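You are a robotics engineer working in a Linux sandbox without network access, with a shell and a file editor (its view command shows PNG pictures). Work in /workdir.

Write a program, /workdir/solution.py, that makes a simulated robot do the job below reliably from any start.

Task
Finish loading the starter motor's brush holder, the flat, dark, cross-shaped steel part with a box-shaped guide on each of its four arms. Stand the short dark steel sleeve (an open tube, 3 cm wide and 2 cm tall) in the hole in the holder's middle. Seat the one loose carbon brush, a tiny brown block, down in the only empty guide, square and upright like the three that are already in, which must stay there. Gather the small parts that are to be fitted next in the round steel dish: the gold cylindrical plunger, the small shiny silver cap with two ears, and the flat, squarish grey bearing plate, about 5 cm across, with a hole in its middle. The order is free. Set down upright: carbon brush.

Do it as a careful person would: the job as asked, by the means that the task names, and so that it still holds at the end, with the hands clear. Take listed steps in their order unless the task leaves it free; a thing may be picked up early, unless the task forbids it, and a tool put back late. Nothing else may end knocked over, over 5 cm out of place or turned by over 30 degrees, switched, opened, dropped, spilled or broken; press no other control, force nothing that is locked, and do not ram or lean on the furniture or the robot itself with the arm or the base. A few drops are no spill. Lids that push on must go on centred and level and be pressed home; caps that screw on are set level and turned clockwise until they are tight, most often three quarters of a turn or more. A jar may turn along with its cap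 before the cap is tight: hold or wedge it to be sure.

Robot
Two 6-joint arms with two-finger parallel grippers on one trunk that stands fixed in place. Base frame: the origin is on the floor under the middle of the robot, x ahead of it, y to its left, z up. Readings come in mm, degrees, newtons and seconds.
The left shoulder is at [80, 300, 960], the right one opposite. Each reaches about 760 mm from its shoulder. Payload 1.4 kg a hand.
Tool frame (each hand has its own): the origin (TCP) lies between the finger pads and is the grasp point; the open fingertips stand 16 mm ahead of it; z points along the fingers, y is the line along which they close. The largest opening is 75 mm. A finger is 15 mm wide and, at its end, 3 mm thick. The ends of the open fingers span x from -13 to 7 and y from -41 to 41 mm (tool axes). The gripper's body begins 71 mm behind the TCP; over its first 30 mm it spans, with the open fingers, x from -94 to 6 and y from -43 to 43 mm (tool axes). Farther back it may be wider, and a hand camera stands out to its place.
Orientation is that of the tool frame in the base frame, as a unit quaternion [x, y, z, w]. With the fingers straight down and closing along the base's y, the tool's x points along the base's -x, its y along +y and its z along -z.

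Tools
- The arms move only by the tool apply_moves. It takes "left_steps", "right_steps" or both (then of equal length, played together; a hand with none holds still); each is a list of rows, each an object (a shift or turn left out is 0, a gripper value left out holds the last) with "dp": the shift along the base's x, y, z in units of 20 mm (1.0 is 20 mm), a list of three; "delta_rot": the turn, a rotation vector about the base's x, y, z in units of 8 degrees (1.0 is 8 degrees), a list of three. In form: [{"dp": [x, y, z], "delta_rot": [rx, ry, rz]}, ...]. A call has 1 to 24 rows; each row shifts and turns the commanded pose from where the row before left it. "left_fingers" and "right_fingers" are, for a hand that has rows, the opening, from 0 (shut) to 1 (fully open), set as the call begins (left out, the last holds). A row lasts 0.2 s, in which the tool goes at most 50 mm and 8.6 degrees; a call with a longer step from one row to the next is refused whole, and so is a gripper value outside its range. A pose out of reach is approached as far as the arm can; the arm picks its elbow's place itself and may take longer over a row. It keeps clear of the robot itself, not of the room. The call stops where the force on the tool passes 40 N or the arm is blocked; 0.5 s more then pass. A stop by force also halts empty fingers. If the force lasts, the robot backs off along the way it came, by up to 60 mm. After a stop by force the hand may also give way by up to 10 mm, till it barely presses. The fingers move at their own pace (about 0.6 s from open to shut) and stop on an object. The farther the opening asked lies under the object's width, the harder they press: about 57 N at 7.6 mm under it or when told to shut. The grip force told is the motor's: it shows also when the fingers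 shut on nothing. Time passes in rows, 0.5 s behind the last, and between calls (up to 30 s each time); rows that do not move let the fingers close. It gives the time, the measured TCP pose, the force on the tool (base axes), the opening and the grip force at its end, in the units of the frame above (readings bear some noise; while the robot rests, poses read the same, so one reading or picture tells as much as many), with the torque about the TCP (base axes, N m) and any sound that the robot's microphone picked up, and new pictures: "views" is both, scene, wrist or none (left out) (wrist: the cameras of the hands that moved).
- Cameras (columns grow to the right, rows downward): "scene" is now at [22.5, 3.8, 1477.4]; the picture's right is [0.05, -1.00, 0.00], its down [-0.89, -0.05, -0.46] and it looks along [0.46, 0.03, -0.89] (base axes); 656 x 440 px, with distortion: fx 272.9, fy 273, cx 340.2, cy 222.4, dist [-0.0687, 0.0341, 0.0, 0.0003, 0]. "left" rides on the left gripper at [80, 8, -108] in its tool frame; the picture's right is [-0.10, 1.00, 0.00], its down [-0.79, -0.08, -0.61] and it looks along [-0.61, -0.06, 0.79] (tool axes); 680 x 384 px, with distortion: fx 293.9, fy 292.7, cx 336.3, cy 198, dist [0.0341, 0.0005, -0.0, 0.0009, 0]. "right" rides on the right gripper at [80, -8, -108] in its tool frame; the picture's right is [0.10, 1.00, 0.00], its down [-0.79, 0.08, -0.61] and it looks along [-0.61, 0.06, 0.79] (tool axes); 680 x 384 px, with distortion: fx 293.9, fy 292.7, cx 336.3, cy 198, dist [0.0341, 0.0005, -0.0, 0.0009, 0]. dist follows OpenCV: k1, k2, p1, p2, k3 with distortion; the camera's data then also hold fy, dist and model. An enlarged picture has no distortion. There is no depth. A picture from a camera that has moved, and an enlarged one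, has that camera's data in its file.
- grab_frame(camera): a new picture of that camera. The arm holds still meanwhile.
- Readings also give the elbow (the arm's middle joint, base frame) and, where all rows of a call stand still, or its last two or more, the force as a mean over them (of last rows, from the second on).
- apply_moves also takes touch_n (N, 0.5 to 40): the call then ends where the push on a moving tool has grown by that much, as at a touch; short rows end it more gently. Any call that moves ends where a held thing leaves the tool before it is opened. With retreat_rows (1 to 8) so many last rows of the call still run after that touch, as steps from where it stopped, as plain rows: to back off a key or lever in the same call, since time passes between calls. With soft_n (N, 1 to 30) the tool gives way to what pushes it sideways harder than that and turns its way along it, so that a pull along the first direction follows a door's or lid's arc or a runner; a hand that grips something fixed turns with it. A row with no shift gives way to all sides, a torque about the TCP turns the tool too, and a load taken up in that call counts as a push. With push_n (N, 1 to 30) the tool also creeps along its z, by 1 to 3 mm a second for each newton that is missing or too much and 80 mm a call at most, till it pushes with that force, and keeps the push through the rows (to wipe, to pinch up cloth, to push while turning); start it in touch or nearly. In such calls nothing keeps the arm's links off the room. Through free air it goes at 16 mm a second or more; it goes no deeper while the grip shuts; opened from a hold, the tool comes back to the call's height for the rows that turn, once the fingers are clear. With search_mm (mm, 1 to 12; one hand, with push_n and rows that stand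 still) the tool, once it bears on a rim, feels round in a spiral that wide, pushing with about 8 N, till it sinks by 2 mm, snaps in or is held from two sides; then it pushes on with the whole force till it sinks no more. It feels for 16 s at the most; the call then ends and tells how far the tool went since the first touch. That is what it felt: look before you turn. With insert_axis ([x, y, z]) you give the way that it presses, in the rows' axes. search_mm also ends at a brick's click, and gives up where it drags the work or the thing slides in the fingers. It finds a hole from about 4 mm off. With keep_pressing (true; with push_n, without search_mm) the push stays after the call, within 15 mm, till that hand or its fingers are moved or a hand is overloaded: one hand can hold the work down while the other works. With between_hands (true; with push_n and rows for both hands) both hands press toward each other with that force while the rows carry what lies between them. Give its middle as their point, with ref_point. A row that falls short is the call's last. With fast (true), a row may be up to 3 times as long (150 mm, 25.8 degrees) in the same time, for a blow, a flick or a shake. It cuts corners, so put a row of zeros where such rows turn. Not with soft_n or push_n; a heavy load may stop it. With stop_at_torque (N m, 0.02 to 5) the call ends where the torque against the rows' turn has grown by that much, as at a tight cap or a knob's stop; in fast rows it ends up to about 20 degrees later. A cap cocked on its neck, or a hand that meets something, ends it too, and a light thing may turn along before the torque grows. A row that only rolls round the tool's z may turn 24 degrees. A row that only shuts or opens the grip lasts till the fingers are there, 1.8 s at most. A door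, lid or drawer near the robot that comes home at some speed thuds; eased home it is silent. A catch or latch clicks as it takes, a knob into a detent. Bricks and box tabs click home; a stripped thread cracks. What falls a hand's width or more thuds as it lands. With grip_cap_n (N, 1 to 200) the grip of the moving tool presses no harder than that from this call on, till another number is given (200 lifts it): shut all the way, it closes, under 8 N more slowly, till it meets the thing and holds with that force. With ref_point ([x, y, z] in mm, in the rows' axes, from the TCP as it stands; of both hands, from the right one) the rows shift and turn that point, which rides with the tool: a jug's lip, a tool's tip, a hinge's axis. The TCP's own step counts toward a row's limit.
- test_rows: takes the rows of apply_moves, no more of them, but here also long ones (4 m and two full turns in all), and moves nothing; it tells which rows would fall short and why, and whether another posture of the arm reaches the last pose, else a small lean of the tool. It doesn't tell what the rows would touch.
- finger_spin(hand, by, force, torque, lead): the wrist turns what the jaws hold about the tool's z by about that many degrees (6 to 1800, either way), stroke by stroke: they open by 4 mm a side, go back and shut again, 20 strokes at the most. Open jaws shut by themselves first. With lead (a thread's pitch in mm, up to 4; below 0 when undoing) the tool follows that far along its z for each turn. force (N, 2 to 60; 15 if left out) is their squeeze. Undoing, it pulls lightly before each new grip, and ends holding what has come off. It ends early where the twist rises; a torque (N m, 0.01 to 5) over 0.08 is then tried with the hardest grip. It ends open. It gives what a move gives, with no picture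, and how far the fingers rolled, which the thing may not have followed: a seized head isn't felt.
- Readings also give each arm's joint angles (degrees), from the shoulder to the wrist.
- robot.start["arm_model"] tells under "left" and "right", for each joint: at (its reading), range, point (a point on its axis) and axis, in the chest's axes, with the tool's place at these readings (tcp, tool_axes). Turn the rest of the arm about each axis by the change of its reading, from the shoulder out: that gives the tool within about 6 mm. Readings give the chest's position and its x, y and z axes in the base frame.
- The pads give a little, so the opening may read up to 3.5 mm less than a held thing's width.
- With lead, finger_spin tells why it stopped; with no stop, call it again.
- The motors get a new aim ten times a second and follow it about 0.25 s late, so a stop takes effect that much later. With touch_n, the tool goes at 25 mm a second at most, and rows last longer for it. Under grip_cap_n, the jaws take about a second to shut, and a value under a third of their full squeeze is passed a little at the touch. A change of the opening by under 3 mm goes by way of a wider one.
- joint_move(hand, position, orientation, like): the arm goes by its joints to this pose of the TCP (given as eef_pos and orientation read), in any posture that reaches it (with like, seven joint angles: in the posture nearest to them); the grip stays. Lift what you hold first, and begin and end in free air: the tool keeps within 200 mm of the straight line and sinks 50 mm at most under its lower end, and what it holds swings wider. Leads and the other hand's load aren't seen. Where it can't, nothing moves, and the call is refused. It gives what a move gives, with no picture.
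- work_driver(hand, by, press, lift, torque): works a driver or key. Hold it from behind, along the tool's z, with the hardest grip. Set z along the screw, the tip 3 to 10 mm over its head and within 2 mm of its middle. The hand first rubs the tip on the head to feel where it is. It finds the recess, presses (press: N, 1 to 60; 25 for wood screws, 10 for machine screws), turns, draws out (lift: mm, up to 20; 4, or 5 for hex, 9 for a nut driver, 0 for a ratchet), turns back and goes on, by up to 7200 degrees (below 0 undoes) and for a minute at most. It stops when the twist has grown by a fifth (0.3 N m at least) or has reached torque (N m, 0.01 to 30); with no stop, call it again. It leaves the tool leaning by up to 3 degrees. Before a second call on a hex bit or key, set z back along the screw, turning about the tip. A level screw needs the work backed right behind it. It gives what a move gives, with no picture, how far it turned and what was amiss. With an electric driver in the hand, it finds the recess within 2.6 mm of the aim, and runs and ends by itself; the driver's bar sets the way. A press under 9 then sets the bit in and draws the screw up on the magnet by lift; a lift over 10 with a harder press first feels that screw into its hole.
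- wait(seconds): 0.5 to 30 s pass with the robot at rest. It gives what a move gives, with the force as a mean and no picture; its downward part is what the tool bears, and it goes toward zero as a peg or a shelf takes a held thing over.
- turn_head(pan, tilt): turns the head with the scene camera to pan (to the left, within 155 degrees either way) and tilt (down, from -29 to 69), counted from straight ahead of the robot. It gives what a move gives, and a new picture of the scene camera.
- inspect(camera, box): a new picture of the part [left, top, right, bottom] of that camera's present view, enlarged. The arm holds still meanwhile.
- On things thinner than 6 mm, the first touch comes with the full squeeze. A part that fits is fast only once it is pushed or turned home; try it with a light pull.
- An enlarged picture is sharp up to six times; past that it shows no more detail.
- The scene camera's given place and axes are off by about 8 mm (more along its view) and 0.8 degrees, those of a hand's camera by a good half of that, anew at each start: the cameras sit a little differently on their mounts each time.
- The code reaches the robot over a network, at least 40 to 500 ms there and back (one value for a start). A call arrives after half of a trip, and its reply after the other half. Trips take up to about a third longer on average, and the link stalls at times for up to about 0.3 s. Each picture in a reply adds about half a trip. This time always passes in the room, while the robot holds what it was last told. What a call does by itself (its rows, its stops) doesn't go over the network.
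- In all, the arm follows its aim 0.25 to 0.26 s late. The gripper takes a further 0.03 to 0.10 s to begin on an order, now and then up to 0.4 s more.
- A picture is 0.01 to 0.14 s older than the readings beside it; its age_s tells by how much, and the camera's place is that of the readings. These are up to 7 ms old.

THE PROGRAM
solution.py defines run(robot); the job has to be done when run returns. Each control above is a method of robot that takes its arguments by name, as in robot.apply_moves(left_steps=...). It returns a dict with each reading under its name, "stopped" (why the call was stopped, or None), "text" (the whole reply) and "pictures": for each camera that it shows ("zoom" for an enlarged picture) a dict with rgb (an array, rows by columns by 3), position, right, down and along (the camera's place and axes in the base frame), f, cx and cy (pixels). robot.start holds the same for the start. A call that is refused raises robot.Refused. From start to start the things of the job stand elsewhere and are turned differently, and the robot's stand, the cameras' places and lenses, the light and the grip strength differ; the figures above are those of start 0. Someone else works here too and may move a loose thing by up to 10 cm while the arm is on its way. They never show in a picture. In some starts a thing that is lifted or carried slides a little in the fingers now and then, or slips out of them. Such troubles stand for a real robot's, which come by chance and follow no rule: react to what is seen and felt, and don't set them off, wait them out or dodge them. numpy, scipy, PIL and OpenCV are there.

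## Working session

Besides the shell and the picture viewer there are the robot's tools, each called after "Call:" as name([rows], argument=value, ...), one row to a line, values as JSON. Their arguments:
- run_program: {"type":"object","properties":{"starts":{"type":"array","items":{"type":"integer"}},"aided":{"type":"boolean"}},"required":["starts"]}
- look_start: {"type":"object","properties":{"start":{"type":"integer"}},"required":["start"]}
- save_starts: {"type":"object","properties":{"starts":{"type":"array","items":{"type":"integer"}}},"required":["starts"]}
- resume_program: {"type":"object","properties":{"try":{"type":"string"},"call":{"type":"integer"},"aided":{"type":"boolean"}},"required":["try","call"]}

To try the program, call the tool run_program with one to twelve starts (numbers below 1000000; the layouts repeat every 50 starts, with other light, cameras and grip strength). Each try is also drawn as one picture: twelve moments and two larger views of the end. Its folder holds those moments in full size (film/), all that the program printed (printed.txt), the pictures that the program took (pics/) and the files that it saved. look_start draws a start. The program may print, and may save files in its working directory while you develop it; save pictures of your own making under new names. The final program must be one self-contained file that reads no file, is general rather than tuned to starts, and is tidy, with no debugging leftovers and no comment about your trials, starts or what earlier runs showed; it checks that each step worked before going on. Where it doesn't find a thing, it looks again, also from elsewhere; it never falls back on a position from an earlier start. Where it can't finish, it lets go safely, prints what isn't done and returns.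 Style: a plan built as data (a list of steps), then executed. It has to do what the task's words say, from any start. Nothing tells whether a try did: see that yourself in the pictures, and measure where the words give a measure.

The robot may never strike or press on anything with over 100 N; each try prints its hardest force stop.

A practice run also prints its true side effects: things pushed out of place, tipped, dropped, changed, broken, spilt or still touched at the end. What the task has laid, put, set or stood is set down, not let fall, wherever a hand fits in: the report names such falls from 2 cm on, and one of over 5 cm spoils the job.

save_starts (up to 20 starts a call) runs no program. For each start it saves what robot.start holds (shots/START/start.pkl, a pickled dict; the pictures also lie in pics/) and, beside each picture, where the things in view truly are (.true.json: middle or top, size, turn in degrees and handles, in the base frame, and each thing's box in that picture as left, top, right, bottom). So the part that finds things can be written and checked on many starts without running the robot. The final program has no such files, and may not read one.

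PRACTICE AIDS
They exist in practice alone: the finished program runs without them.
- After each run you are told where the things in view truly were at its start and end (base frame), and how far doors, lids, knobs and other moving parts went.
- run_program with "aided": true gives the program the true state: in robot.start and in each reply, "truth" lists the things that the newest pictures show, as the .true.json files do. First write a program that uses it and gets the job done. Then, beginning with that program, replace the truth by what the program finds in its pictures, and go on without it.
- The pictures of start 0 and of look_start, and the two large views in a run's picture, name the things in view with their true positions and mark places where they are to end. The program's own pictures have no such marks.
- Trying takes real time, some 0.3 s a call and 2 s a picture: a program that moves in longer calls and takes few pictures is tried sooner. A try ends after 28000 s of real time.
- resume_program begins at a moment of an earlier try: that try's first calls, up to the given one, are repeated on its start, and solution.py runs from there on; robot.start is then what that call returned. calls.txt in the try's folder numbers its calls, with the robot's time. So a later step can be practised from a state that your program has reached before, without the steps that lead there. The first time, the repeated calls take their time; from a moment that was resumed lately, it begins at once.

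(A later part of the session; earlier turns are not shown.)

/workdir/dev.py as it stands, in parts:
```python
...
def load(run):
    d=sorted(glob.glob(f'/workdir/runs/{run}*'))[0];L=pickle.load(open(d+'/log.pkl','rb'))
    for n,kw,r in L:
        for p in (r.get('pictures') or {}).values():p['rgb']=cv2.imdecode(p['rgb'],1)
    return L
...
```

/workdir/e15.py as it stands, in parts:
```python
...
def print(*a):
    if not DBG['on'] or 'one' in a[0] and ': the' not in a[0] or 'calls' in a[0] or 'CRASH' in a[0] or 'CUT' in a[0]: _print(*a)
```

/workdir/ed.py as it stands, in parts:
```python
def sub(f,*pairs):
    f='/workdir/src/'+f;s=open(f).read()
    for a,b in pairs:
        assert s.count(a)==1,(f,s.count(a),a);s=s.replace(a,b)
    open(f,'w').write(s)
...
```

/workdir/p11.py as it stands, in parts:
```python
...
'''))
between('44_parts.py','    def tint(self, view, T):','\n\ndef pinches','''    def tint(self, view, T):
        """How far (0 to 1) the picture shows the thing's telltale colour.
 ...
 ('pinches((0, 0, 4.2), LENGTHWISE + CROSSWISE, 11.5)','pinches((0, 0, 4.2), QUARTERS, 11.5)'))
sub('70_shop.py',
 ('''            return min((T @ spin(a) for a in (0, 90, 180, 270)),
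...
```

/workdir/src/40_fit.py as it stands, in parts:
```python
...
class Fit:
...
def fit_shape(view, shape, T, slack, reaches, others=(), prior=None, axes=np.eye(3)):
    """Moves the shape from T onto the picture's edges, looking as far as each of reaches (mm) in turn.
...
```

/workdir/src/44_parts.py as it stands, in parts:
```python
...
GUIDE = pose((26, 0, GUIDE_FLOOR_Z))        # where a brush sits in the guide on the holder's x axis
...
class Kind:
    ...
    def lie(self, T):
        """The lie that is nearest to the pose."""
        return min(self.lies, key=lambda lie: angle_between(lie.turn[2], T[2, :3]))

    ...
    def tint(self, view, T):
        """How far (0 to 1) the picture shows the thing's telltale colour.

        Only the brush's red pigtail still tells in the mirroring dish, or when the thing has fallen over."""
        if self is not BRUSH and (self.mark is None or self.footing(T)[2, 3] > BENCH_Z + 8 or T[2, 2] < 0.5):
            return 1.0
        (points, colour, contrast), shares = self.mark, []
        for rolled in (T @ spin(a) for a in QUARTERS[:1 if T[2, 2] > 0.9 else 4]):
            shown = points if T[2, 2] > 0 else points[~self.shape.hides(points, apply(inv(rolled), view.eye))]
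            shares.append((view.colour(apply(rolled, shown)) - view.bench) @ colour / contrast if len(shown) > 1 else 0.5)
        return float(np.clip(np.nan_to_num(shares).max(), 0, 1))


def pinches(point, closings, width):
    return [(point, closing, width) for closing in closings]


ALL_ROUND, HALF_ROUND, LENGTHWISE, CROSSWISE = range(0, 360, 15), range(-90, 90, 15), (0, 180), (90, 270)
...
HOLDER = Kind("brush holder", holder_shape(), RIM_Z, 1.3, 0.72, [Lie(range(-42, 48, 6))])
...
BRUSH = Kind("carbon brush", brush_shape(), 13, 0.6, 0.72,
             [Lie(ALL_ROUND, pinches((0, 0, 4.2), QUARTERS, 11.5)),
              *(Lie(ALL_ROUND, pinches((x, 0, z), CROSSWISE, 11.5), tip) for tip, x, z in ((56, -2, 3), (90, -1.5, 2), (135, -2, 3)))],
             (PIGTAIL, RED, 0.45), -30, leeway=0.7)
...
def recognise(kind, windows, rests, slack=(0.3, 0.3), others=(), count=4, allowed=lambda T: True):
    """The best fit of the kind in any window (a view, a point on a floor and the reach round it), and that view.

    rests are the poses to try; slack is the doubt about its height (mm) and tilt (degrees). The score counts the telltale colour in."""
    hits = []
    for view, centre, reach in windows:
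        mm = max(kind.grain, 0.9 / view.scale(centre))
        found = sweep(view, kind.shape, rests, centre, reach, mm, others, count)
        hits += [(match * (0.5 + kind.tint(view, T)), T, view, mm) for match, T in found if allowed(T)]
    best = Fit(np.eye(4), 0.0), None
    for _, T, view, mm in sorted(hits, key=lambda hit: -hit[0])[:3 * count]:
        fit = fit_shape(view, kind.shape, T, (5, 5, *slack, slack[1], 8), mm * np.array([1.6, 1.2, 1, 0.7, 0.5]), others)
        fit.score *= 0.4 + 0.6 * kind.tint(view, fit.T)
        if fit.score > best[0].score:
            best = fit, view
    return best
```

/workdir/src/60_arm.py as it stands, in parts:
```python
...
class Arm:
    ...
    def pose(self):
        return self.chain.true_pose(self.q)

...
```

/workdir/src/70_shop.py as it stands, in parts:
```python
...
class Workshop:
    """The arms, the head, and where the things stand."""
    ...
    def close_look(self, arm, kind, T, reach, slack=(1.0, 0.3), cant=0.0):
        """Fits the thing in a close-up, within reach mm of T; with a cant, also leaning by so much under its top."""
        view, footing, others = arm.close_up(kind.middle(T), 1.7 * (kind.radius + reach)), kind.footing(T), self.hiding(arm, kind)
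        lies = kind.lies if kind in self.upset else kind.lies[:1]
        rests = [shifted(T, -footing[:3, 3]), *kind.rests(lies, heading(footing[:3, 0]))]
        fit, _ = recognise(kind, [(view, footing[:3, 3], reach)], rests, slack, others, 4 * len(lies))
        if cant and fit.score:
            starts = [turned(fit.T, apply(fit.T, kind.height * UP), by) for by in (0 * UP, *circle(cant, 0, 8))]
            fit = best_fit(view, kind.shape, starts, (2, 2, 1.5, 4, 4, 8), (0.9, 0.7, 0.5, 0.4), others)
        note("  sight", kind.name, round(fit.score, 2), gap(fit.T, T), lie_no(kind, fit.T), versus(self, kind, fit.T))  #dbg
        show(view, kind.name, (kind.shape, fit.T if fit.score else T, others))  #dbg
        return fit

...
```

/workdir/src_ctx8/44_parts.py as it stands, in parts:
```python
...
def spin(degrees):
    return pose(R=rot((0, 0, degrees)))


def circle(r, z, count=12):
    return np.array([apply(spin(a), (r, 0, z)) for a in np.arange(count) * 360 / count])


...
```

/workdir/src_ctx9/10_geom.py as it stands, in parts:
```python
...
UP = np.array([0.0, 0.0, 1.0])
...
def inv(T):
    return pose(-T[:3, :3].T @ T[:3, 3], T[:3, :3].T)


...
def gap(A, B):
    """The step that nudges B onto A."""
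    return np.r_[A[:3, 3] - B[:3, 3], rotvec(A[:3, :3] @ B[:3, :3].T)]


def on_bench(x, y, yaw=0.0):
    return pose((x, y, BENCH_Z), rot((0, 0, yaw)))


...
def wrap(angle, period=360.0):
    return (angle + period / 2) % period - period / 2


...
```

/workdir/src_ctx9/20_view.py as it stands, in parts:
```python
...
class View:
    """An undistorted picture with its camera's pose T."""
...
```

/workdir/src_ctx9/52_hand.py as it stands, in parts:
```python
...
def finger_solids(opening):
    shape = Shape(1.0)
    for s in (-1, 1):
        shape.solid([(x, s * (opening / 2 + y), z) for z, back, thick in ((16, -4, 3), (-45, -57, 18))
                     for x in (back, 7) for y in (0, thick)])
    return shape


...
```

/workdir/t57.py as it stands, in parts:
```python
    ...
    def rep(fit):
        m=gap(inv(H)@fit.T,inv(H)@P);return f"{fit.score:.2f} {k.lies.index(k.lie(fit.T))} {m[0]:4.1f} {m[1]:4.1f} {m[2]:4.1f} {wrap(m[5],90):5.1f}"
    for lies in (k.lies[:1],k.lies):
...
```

```bash
cd /workdir && cp -r src src_ctx10 && cat ed.py && cat src/10_geom.py src/45_map.py && cat fake.py && ls /tmp/sb_*.pkl | wc -l
```

```text
def sub(f,*pairs):
    f='/workdir/src/'+f;s=open(f).read()
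    for a,b in pairs:
        assert s.count(a)==1,(f,s.count(a),a);s=s.replace(a,b)
    open(f,'w').write(s)
def between(f,a,b,new):
    f='/workdir/src/'+f;s=open(f).read();i=s.index(a);j=s.index(b,i+1) if b else len(s)
    open(f,'w').write(s[:i]+new+s[j:])
import time
from contextlib import suppress
from dataclasses import dataclass, replace
from functools import cache
from itertools import combinations, product

import cv2
import numpy as np
from scipy.ndimage import binary_fill_holes
from scipy.spatial import ConvexHull
from scipy.spatial.transform import Rotation

BENCH_Z = 800.0
UP = np.array([0.0, 0.0, 1.0])


# ---------------------------------------------------------------- geometry

def unit(v):
    v = np.asarray(v, float)
    return v / (np.linalg.norm(v, axis=-1, keepdims=True) + 1e-12)


def rot(vec_deg):
    return cv2.Rodrigues(np.radians(np.asarray(vec_deg, float)))[0]


def rotvec(R):
    return Rotation.from_matrix(R).as_rotvec(degrees=True)


def pose(p=(0, 0, 0), R=np.eye(3)):
    T = np.eye(4)
    T[:3, :3], T[:3, 3] = R, p
    return T


def inv(T):
    return pose(-T[:3, :3].T @ T[:3, 3], T[:3, :3].T)


def apply(T, points):
    return np.asarray(points, float) @ T[:3, :3].T + T[:3, 3]


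def shifted(T, by):
    return pose(T[:3, 3] + by, T[:3, :3])


def nudged(T, step):
    """T shifted by step[:3] and turned about its own origin by step[3:], both in outer axes."""
    return pose(T[:3, 3] + step[:3], rot(step[3:]) @ T[:3, :3])


def turned(T, pivot, by):
    """T turned about the pivot, by a rotation vector in outer axes."""
    return pose(pivot, rot(by)) @ pose(-pivot) @ T


def gap(A, B):
    """The step that nudges B onto A."""
    return np.r_[A[:3, 3] - B[:3, 3], rotvec(A[:3, :3] @ B[:3, :3].T)]


def on_bench(x, y, yaw=0.0):
    return pose((x, y, BENCH_Z), rot((0, 0, yaw)))


def spin(degrees):
    return pose(R=rot((0, 0, degrees)))


def circle(r, z, count=12):
    a = 2 * np.pi * np.arange(count) / count
    return np.c_[r * np.cos(a), r * np.sin(a), z + 0 * a]


def heading(v):
    return np.degrees(np.arctan2(v[1], v[0]))


def wrap(angle, period=360.0):
    return (angle + period / 2) % period - period / 2


def angle_between(a, b):
    return np.degrees(np.arccos(np.clip(unit(a) @ unit(b), -1, 1)))


def apart(a, b):
    return float(np.hypot(a[0] - b[0], a[1] - b[1]))


# ---------------------------------------------------------------- the bench's own pattern as a map

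class BenchMap:
    """A top view of the bench: where it is clear, and its mottling, by which a hand camera finds its true pose."""
    CORNER, SHAPE, PATCH = np.array([200, -620]), (580, 1240), 16

    def __init__(self, views):
        total, self.cover = np.zeros(self.SHAPE + (2,), np.float32), np.zeros(self.SHAPE, np.float32)
        for view in views:
            pattern, known = self.pattern(view, np.ones(view.size[::-1], np.uint8))
            total += pattern
            self.cover += known
        self.image = total / np.maximum(self.cover, 1)[..., None]
        _, labels, stats, _ = cv2.connectedComponentsWithStats(cv2.erode(1 - self.marks(views), disc(9)))
        bare = cv2.dilate(np.uint8(labels == 1 + stats[1:, cv2.CC_STAT_AREA].argmax()), disc(9))
        self.clear = np.uint8(binary_fill_holes(bare))      # the bare bench and what stands free on it
        self.fringed = cv2.morphologyEx(np.pad(self.clear, 95), cv2.MORPH_CLOSE, disc(90))[95:-95, 95:-95]
        self.stains = np.zeros_like(self.clear)             # marks that belong to the bench

    def marks(self, views):
        """Where the pictures show something else than the bench's soft mottling."""
        total, cover = np.zeros(self.SHAPE + (4,), np.float32), np.zeros(self.SHAPE + (1,), np.float32)
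        for view in views:
            sharp = np.sqrt(sum(((a - b) ** 2).mean(2) for a, b in zip(view.slopes(0.8), view.slopes(2.5))))
            known = cv2.erode(view.top_view(np.ones_like(sharp), self.CORNER, self.SHAPE), disc(3))[..., None]
            total += view.top_view(np.dstack([sharp, view.log]), self.CORNER, self.SHAPE) * known
            cover += known
        top = cv2.GaussianBlur(total / np.maximum(cover, 0.01), (0, 0), 1.2)
        top -= np.median(top[180:380, 400:840], (0, 1))
        return np.uint8((top[..., 0] > 0.022) | (np.abs(top[..., 1:].mean(2)) > 1) | (np.ptp(top[..., 1:], axis=2) > 0.4))

    def cells(self, points):
        """Columns and rows."""
        return np.clip(np.round(np.atleast_2d(points)[:, :2] - self.CORNER), 0, np.array(self.SHAPE) - 1).astype(np.int32)[:, ::-1]

    def shadow(self, points, eye):
        """What a body with those corners stands on or hides from the eye, widened by a margin."""
        hidden = eye + (points - eye) * (BENCH_Z - eye[2]) / (points[:, 2:] - eye[2])
        hull = cv2.convexHull(self.cells(np.vstack([points, hidden])))
        return cv2.dilate(cv2.fillConvexPoly(np.zeros(self.SHAPE, np.uint8), hull, 1), disc(4))

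    def is_clear(self, points):
        column, row = self.cells(points).T
        return self.clear[row, column] > 0

    def blobs(self, marks):
        """The middle and the reach of each cluster of marks, the largest first."""
        count, labels = cv2.connectedComponents(cv2.dilate(marks, disc(4)))
        clusters = sorted((np.argwhere((labels == k) & (marks > 0)) for k in range(1, count)), key=len, reverse=True)
        return [(np.r_[self.CORNER + (cells.min(0) + cells.max(0)) / 2, BENCH_Z], np.ptp(cells, axis=0).max() / 2 + 12)
                for cells in clusters if len(cells) > 60]

    def pattern(self, view, mask):
        """Local contrast in brightness and hue, seen from above, and where it is known."""
        known = cv2.erode(view.top_view(mask, self.CORNER, self.SHAPE), np.ones((3, 3))).astype(np.float32)
        top = view.top_view(cv2.GaussianBlur(view.log, (0, 0), 0.7), self.CORNER, self.SHAPE)
        top = np.dstack([top.mean(2), 2 * (top[..., 0] - top[..., 2])]) * known[..., None]
        fine, wide = (cv2.GaussianBlur(top, (0, 0), s) / (cv2.GaussianBlur(known, (0, 0), s)[..., None] + 1e-4)
                      for s in (1.5, 6))
        return np.tanh((fine - wide) / 0.06) * known[..., None], known

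    def matches(self, view, mask, reach):
        """Bench points, and the pixels at which the view shows them."""
        pattern, known = self.pattern(view, mask)
        half, edge = self.PATCH, self.PATCH + reach
        whole = cv2.erode(known * np.minimum(self.cover, 1), np.ones((2 * half + 1,) * 2))
        spots = np.argwhere(whole[edge:-edge:10, edge:-edge:10] > 0) * 10 + edge
        to_picture = view.plane_map(self.CORNER, BENCH_Z, 1.0)
        points, pixels = [], []
        for i, j in spots[np.linspace(0, len(spots) - 1, min(len(spots), 300)).astype(int)]:
            match = cv2.matchTemplate(self.image[i - edge:i + edge + 1, j - edge:j + edge + 1],
                                      pattern[i - half:i + half + 1, j - half:j + half + 1], cv2.TM_CCORR_NORMED)
            _, best, _, (b, a) = cv2.minMaxLoc(match)
            if best > 0.4 and 0 < a < 2 * reach and 0 < b < 2 * reach:
                fine = [0.5 * (lo - hi) / min(lo - 2 * best + hi, -1e-6)
                        for lo, hi in (match[a - 1:a + 2:2, b], match[a, b - 1:b + 2:2])]
                points.append([*(self.CORNER + (i + a - reach, j + b - reach) + fine), BENCH_Z])
                u = to_picture @ (j, i, 1)
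                pixels.append(u[:2] / u[2])
        return np.array(points), np.array(pixels)

    def locate(self, view, mask, pivot, covariance):
        """How to nudge the view about the pivot onto the pattern, and the information (inverse covariance) in that.

        covariance tells how far off the view may be. None if the pattern isn't found."""
        start, step, prior = view.T, np.zeros(6), np.linalg.inv(covariance)
        lever = np.sqrt(np.trace(covariance[:3, :3])) + 3 * np.sqrt(np.trace(covariance[3:, 3:]))
        for reach in (int(np.clip(2 * lever, 7, 36)), 4):
            points, pixels = self.matches(view, mask, reach)
            if len(points) < 15:
                break
            points, pixels = np.repeat(points, 2, 0), pixels.ravel()
            normals = np.tile(np.eye(2), (len(points) // 2, 1))
            tolerance = np.array([0.45 * view.scale(p) for p in points]) + 0.15
            for attempt in range(4):
                rates = -pixel_rates(view, points, normals, pivot + step[:3]) / tolerance[:, None]
                miss = (pixels - view.project(points[::2]).ravel()) / tolerance + rates @ step
                if attempt == 0 and reach > 4:
                    step = consensus(rates, miss, prior)
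                weight = np.repeat((1 + ((miss - rates @ step) ** 2).reshape(-1, 2).sum(1) / 2) ** -2, 2)
                information = rates.T * weight @ rates / 3
                evidence = rates.T * weight @ miss / 3
                step = np.linalg.solve(information + prior, evidence)
                view.T = nudged(pose(pivot), step) @ pose(-pivot) @ start
        view.T = start
        if len(points) < 30 or weight.sum() < max(30, 0.2 * len(weight)) or step @ prior @ step > 40:
            return None
        self.stats = weight.sum() / 2, len(weight) / 2, step @ prior @ step  #dbg
        return np.linalg.solve(information + 1e-6 * prior, evidence), information


def consensus(rates, miss, prior):
    """The step that explains most of the matches (pairs of rows), from those that a few of them suggest."""
    rng = np.random.default_rng(0)
    best, most = np.zeros(6), 0.0
    for _ in range(150):
        rows = (2 * rng.integers(len(miss) // 2, size=(3, 1)) + [0, 1]).ravel()
        for _ in range(2):
            step = np.linalg.solve(rates[rows].T @ rates[rows] + prior, rates[rows].T @ miss[rows])
            agree = ((miss - rates @ step) ** 2).reshape(-1, 2).sum(1) < 9
            rows = np.repeat(agree, 2)
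        merit = agree.sum() - 0.3 * step @ prior @ step
        if merit > most:
            best, most = step, merit
    return best
# offline dry run: ideal arm, true places, no pictures -> tests planner and motion code
from dev import *
import json,sys
class Fake:
    class Refused(Exception):pass
    def __init__(s,S):
        s.start=S;s.T={h:pose(S[h+'_eef_pos'],Rotation.from_quat(S[h+'_orientation']).as_matrix()) for h in('left','right')};s.w={h:75 for h in s.T};s.rows=0;s.calls=0;s.held=0
        s.C={h:Chain(S,h) for h in s.T};s.min3=99
    def apply_moves(s,**kw):
        h='left' if 'left_steps' in kw else 'right';assert 1<=len(kw[h+'_steps'])<=24;s.calls+=1
        for r in kw[h+'_steps']:
            st=np.r_[np.array(r['dp'])*20,np.array(r['delta_rot'])*8];assert np.linalg.norm(st[:3])<=50 and np.linalg.norm(st[3:])<=8.6
            s.T[h]=nudged(s.T[h],st);s.rows+=1;q=s.C[h].inverse(s.T[h]);s.min3=min(s.min3,q[2])
        if h+'_fingers' in kw:s.w[h]=max(kw[h+'_fingers']*75,s.held)
        return {h+'_eef_pos':s.T[h][:3,3],h+'_orientation':Rotation.from_matrix(s.T[h][:3,:3]).as_quat(),h+'_gripper_width':s.w[h],h+'_joint angles':np.insert(q,2,0),'stopped':None}
def truth(n):
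    tr={}
    for f in glob.glob(f'shots/{n}/pics/*.true.json'):
        J=json.load(open(f));J=J if isinstance(J,list) else J.get('things',J)
        for x in J:tr[x['name']]=x
    return tr
if __name__=='__main__':
  Arm.PLAY=Arm.PLAY*0
  Workshop.take_bearings=lambda *a:None;Workshop.sight=lambda *a:True;Carry.look_at_load=lambda s:None
  Carry.insert=lambda s:s.arm.land(s.goal(-3))
  lines=[]
  import dev
  dev.note=lambda *a,**k:lines.append(a) if a[0]=='route' else None
  for n in map(int,sys.argv[1:]):
    S=pickle.load(open(f'shots/{n}/start.pkl','rb'));tr=truth(n)
    if any(TRUE_NAME[k] not in tr for k in KINDS):print(n,'not all shown');continue
    R=Fake(S);shop=Workshop(R);shop.map=type("M",(),dict(is_clear=lambda s,p:np.ones(len(p),bool)))();shop.park();t=time.time();out=[]
    for a in shop.arms:a.mount_score=1
    for k in KINDS:x=tr[TRUE_NAME[k]];T=on_bench(*x['centre'][:2],x.get('yaw',0));shop.put(k,shop.oriented(k,None,T) if k is DISH else T)
    for step in PLAN:
        for _ in range(3):
            c=Carry(shop,step.kind)
            try:
                c.reach_for(step.seats,[]);R.held=c.grasp.width;c.take();c.bring();c.set_down();R.held=0;c.let_go();a=lines[-1]
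                out.append(f"{a[1].split()[-1][:5]}:{a[3][0]}{a[5]}/{a[2]:.1f}"+('' if c.seat.base else '>'))
                if c.seat.base:break
            except Setback as e:out.append('!'+str(e));break
    print(n,*out,f'| {R.calls}c j3>{R.min3:.0f} {time.time()-t:.0f}s',all(s.done(shop) for s in PLAN))
50
```

```bash
cd /workdir && cat > p12.py <<'EOF'
from ed import *
sub('44_parts.py',
('''        return float(np.clip(np.nan_to_num(shares).max(), 0, 1))
''','''        return float(np.clip(np.nan_to_num(shares).max(), 0, 1))

    def fit(self, view, T, slack, reaches, others):
        """Fits the thing from T; the score counts its telltale colour in."""
        fit = fit_shape(view, self.shape, T, slack, reaches, others)
        return Fit(fit.T, fit.score * (0.4 + 0.6 * self.tint(view, fit.T)) if fit.score else 0.0)
'''),
('''slack is the doubt about its height (mm) and tilt (degrees). The score counts the telltale colour in."""''','''slack is the doubt about its height (mm) and tilt (degrees)."""'''),
('''        fit = fit_shape(view, kind.shape, T, (5, 5, *slack, slack[1], 8), mm * np.array([1.6, 1.2, 1, 0.7, 0.5]), others)
        fit.score *= 0.4 + 0.6 * kind.tint(view, fit.T)
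''','''        fit = kind.fit(view, T, (5, 5, *slack, slack[1], 8), mm * np.array([1.6, 1.2, 1, 0.7, 0.5]), others)
'''))
sub('70_shop.py',
('''        if cant and fit.score:
''','''        # Among the holder's own edges, the search may miss a small thing that is just where it should be.
        for by in (0 * UP, *circle(1, 0, 4), *circle(2, 0, 8)) if kind is BRUSH else ():
            near = kind.fit(view, T @ pose(by), (5, 5, *slack, slack[1], 3), kind.grain * np.array([1.2, 1, 0.7, 0.5]), others)
            if near.score > fit.score - 0.1 * (kind.lie(fit.T) is not kind.lie(T)):
                fit = near
        if cant and fit.score:
'''))
EOF
python p12.py && cat > t58.py <<'EOF'
from dev import *
import dev
dev.note=lambda *a,**k:None
k=BRUSH;rows=[]
class A:pass
for f in sorted(glob.glob('/tmp/sb_*.pkl')):
    run,n,rgb,K,VT,w,T0,oth,H,t,th=pickle.load(open(f,'rb'))
    v=View(dict(rgb=rgb,f=K[0,0],fy=K[1,1],cx=K[0,2],cy=K[1,2],right=VT[:3,0],down=VT[:3,1],along=VT[:3,2],position=VT[:3,3]))
    others=[(finger_solids(w),oth[0]),(HOLDER.shape,H)]
    P=H@GUIDE@spin(0 if abs(wrap(t['yaw']-th['yaw']))<90 else 180);out=[]
    def rep(fit):
        m=gap(inv(H)@fit.T,inv(H)@P);return f"{fit.score:.2f} {k.lies.index(k.lie(fit.T))} {m[0]:4.1f} {m[1]:4.1f} {m[2]:4.1f} {wrap(m[5],90):5.1f}"
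    shop=Workshop.__new__(Workshop);shop.hiding=lambda a,k:others;a=A();a.close_up=lambda *x:v
    for ups in (set(),{k}):
        shop.upset=ups;t0=time.time();out.append(rep(shop.close_look(a,k,P@pose((.7,.4,0)),5,(1.5,1))))
    tt=inv(on_bench(*th['centre'][:2],th['yaw']))@on_bench(*t['centre'][:2],t['yaw'])
    print(run[:12],n,*out,f"true {np.hypot(*tt[:2,3])-26:4.1f} z{t['centre'][2]:.0f} {time.time()-t0:.1f}s",sep=' | ')
EOF
python t58.py
```

```text
020_start50 | 207 | 0.74 0 -1.4 -1.0  0.2   2.8 | 0.74 0 -1.4 -1.0  0.2   2.8 | true -2.0 z810 1.3s
020_start61 | 130 | 0.78 0 -0.3  0.8  0.1   0.3 | 0.78 0 -0.3  0.8  0.1   0.3 | true -1.0 z810 1.3s
020_start63 | 135 | 0.54 0  0.0  0.4 -0.2   1.6 | 0.53 0 -0.0  1.6  0.2   0.1 | true -1.0 z810 1.1s
020_start64 | 214 | 0.73 0 -0.7 -0.6  0.7   0.6 | 0.73 0 -0.7 -0.6  0.7   0.6 | true -1.0 z810 0.7s
020_start66 | 135 | 0.75 0  0.4 -0.4  0.3   0.9 | 0.75 0  0.4 -0.4  0.3   0.9 | true  0.0 z810 0.7s
020_start77 | 177 | 0.79 0  2.1  1.4 -0.2  -0.2 | 0.79 0  2.1  1.4 -0.2  -0.2 | true  2.1 z810 1.1s
024_start52 | 147 | 0.82 0  0.3  0.3  0.7  -0.1 | 0.82 0  0.3  0.3  0.7  -0.1 | true  0.0 z810 1.5s
024_start53 | 182 | 0.76 0 -1.3 -1.0  0.4  -0.5 | 0.76 0 -1.3 -1.0  0.4  -0.5 | true -1.0 z810 1.9s
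024_start55 | 617 | 0.70 0 -2.1  0.9  0.6   0.3 | 0.70 0 -2.1  0.9  0.6   0.3 | true -2.0 z810 1.2s
024_start55 | 633 | 0.79 0 -0.3  1.7 -0.4   0.6 | 0.79 0 -0.3  1.7 -0.4   0.6 | true -2.0 z810 1.4s
024_start56 | 158 | 0.73 0 -0.8 -0.7  0.7   0.9 | 0.73 0 -0.8 -0.7  0.7   0.9 | true -1.0 z810 1.5s
024_start58 | 207 | 0.85 0 -0.8 -0.0 -0.0  -0.2 | 0.85 0 -0.8 -0.0 -0.0  -0.2 | true -1.0 z810 1.1s
024_start59 | 207 | 0.76 0 -0.2  1.3  0.3   0.9 | 0.76 0 -0.2  1.3  0.3   0.9 | true  0.0 z810 0.9s
024_start60 | 160 | 0.87 0 -0.7  1.0 -0.0   0.3 | 0.87 0 -0.7  1.0 -0.0   0.3 | true -1.0 z810 0.8s
024_start62 | 130 | 0.61 0 -0.9  0.4 -0.5   2.6 | 0.61 0 -0.9  0.4 -0.5   2.6 | true -1.0 z810 1.6s
024_start68 | 145 | 0.89 0 -0.6 -0.5 -0.0   0.9 | 0.89 0 -0.6 -0.5 -0.0   0.9 | true -1.0 z810 1.7s
024_start69 | 130 | 0.85 0 -1.3  0.5  0.3   0.3 | 0.85 0 -1.3  0.5  0.3   0.3 | true -1.0 z810 1.5s
026_start74 | 253 | 0.77 0 -1.0  0.9  0.2   0.1 | 0.77 0 -1.0  0.9  0.2   0.1 | true -1.0 z810 1.4s
026_start75 | 276 | 0.79 0 -0.6  0.1  0.0  -0.5 | 0.79 0 -0.6  0.1  0.0  -0.5 | true -1.0 z810 1.3s
026_start79 | 230 | 0.85 0 -0.4  0.9  0.2   0.4 | 0.85 0 -0.4  0.9  0.2   0.4 | true -1.0 z810 1.2s
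027_start100 | 177 | 0.75 0 -1.6 -0.5  0.6  -0.1 | 0.75 0 -1.6 -0.5  0.6  -0.1 | true -1.0 z810 0.7s
027_start101 | 182 | 0.91 0 -0.0  1.4 -0.1   0.5 | 0.91 0 -0.0  1.4 -0.1   0.5 | true  0.0 z810 0.8s
027_start103 | 140 | 0.75 0 -1.6 -0.4  0.8   0.4 | 0.75 0 -1.6 -0.4  0.8   0.4 | true -1.0 z810 0.8s
027_start104 | 132 | 0.88 0 -1.0  0.7 -0.4   0.5 | 0.88 0 -1.0  0.7 -0.4   0.5 | true -1.0 z810 1.1s
027_start104 | 148 | 0.86 0 -0.9  0.8  0.1   0.8 | 0.86 0 -0.9  0.8  0.1   0.8 | true -1.0 z810 0.9s
027_start104 | 149 | 0.87 0 -0.8  0.8  0.1   0.7 | 0.87 0 -0.8  0.8  0.1   0.7 | true -1.0 z810 1.3s
027_start106 | 157 | 0.77 0 -0.7 -0.4  0.3   0.2 | 0.77 0 -0.7 -0.4  0.3   0.2 | true -1.0 z810 1.4s
027_start107 | 181 | 0.77 0 -0.4 -0.2  0.4  -0.6 | 0.77 0 -0.4 -0.2  0.4  -0.6 | true  0.0 z810 1.3s
027_start109 | 159 | 0.79 0  0.1  1.0 -0.3   1.2 | 0.79 0  0.1  1.0 -0.3   1.2 | true  0.0 z810 1.4s
027_start110 | 154 | 0.74 0  0.3  0.9  0.3   0.8 | 0.74 0  0.3  0.9  0.3   0.8 | true  0.0 z810 1.5s
027_start111 | 129 | 0.82 0 -0.5 -0.6  0.3  -0.9 | 0.82 0 -0.5 -0.6  0.3  -0.9 | true  0.0 z810 1.4s
028_start102 | 231 | 0.94 0  0.6  0.3 -0.3  -0.0 | 0.94 0  0.6  0.3 -0.3  -0.0 | true  0.1 z810 1.2s
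028_start108 | 231 | 0.89 0 -1.6 -0.4  0.1   0.7 | 0.89 0 -1.6 -0.4  0.1   0.7 | true -2.0 z810 1.3s
028_start112 | 93 | 0.81 0 -0.3  0.6  0.1   0.7 | 0.81 0 -0.3  0.6  0.1   0.7 | true -1.0 z810 1.1s
028_start113 | 265 | 0.79 0 -0.3 -0.3  0.2  -0.1 | 0.79 0 -0.3 -0.3  0.2  -0.1 | true  0.0 z810 1.3s
028_start114 | 119 | 0.82 0 -0.7  0.5 -0.3   0.3 | 0.82 0 -0.7  0.5 -0.3   0.3 | true -1.0 z810 1.1s
028_start114 | 120 | 0.81 0 -0.6  0.5 -0.2   0.3 | 0.81 0 -0.6  0.5 -0.2   0.3 | true -1.0 z810 1.3s
029_start102 | 132 | 0.88 0  1.5  0.0 -0.3   2.1 | 0.88 0  1.5  0.0 -0.3   2.1 | true  1.0 z810 1.5s
029_start105 | 141 | 0.76 0 -0.5 -0.2  0.5   0.7 | 0.76 0 -0.5 -0.2  0.5   0.7 | true  0.0 z810 0.7s
029_start108 | 189 | 0.90 0  0.7 -0.2 -0.1  -0.1 | 0.90 0  0.7 -0.2 -0.1  -0.1 | true  1.0 z810 0.7s
029_start115 | 144 | 0.80 0  0.3 -0.5 -0.0  -0.2 | 0.80 0  0.3 -0.5 -0.0  -0.2 | true -0.0 z810 1.4s
029_start116 | 160 | 0.70 0 -2.3  1.2 -0.1   0.1 | 0.70 0 -2.3  1.2 -0.1   0.1 | true -2.0 z810 1.0s
029_start116 | 176 | 0.71 0 -2.0  1.8 -0.0  -0.1 | 0.71 0 -2.0  1.8 -0.0  -0.1 | true -2.0 z810 0.9s
029_start116 | 177 | 0.71 0 -2.1  1.8  0.0   0.1 | 0.71 0 -2.1  1.8  0.0   0.1 | true -2.0 z810 1.6s
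029_start116 | 181 | 0.77 0 -2.6  1.5 -0.3   0.6 | 0.77 0 -2.6  1.5 -0.3   0.6 | true -2.0 z810 1.0s
029_start117 | 166 | 0.73 0 -0.5 -1.0  0.2  -0.4 | 0.73 0 -0.5 -1.0  0.2  -0.4 | true  0.0 z810 1.2s
029_start118 | 159 | 0.88 0  0.1 -0.5 -0.0   0.2 | 0.88 0  0.1 -0.5 -0.0   0.2 | true  0.0 z810 1.7s
029_start119 | 156 | 0.86 0 -1.0 -0.9  0.1  -0.5 | 0.86 0 -1.0 -0.9  0.1  -0.5 | true -1.0 z810 1.6s
029_start120 | 142 | 0.87 0 -0.5 -0.5  0.0   0.2 | 0.87 0 -0.5 -0.5  0.0   0.2 | true -1.0 z810 1.5s
029_start121 | 138 | 0.90 0 -0.1  0.9 -0.3   1.5 | 0.90 0 -0.1  0.9 -0.3   1.5 | true  0.0 z810 1.4s
```

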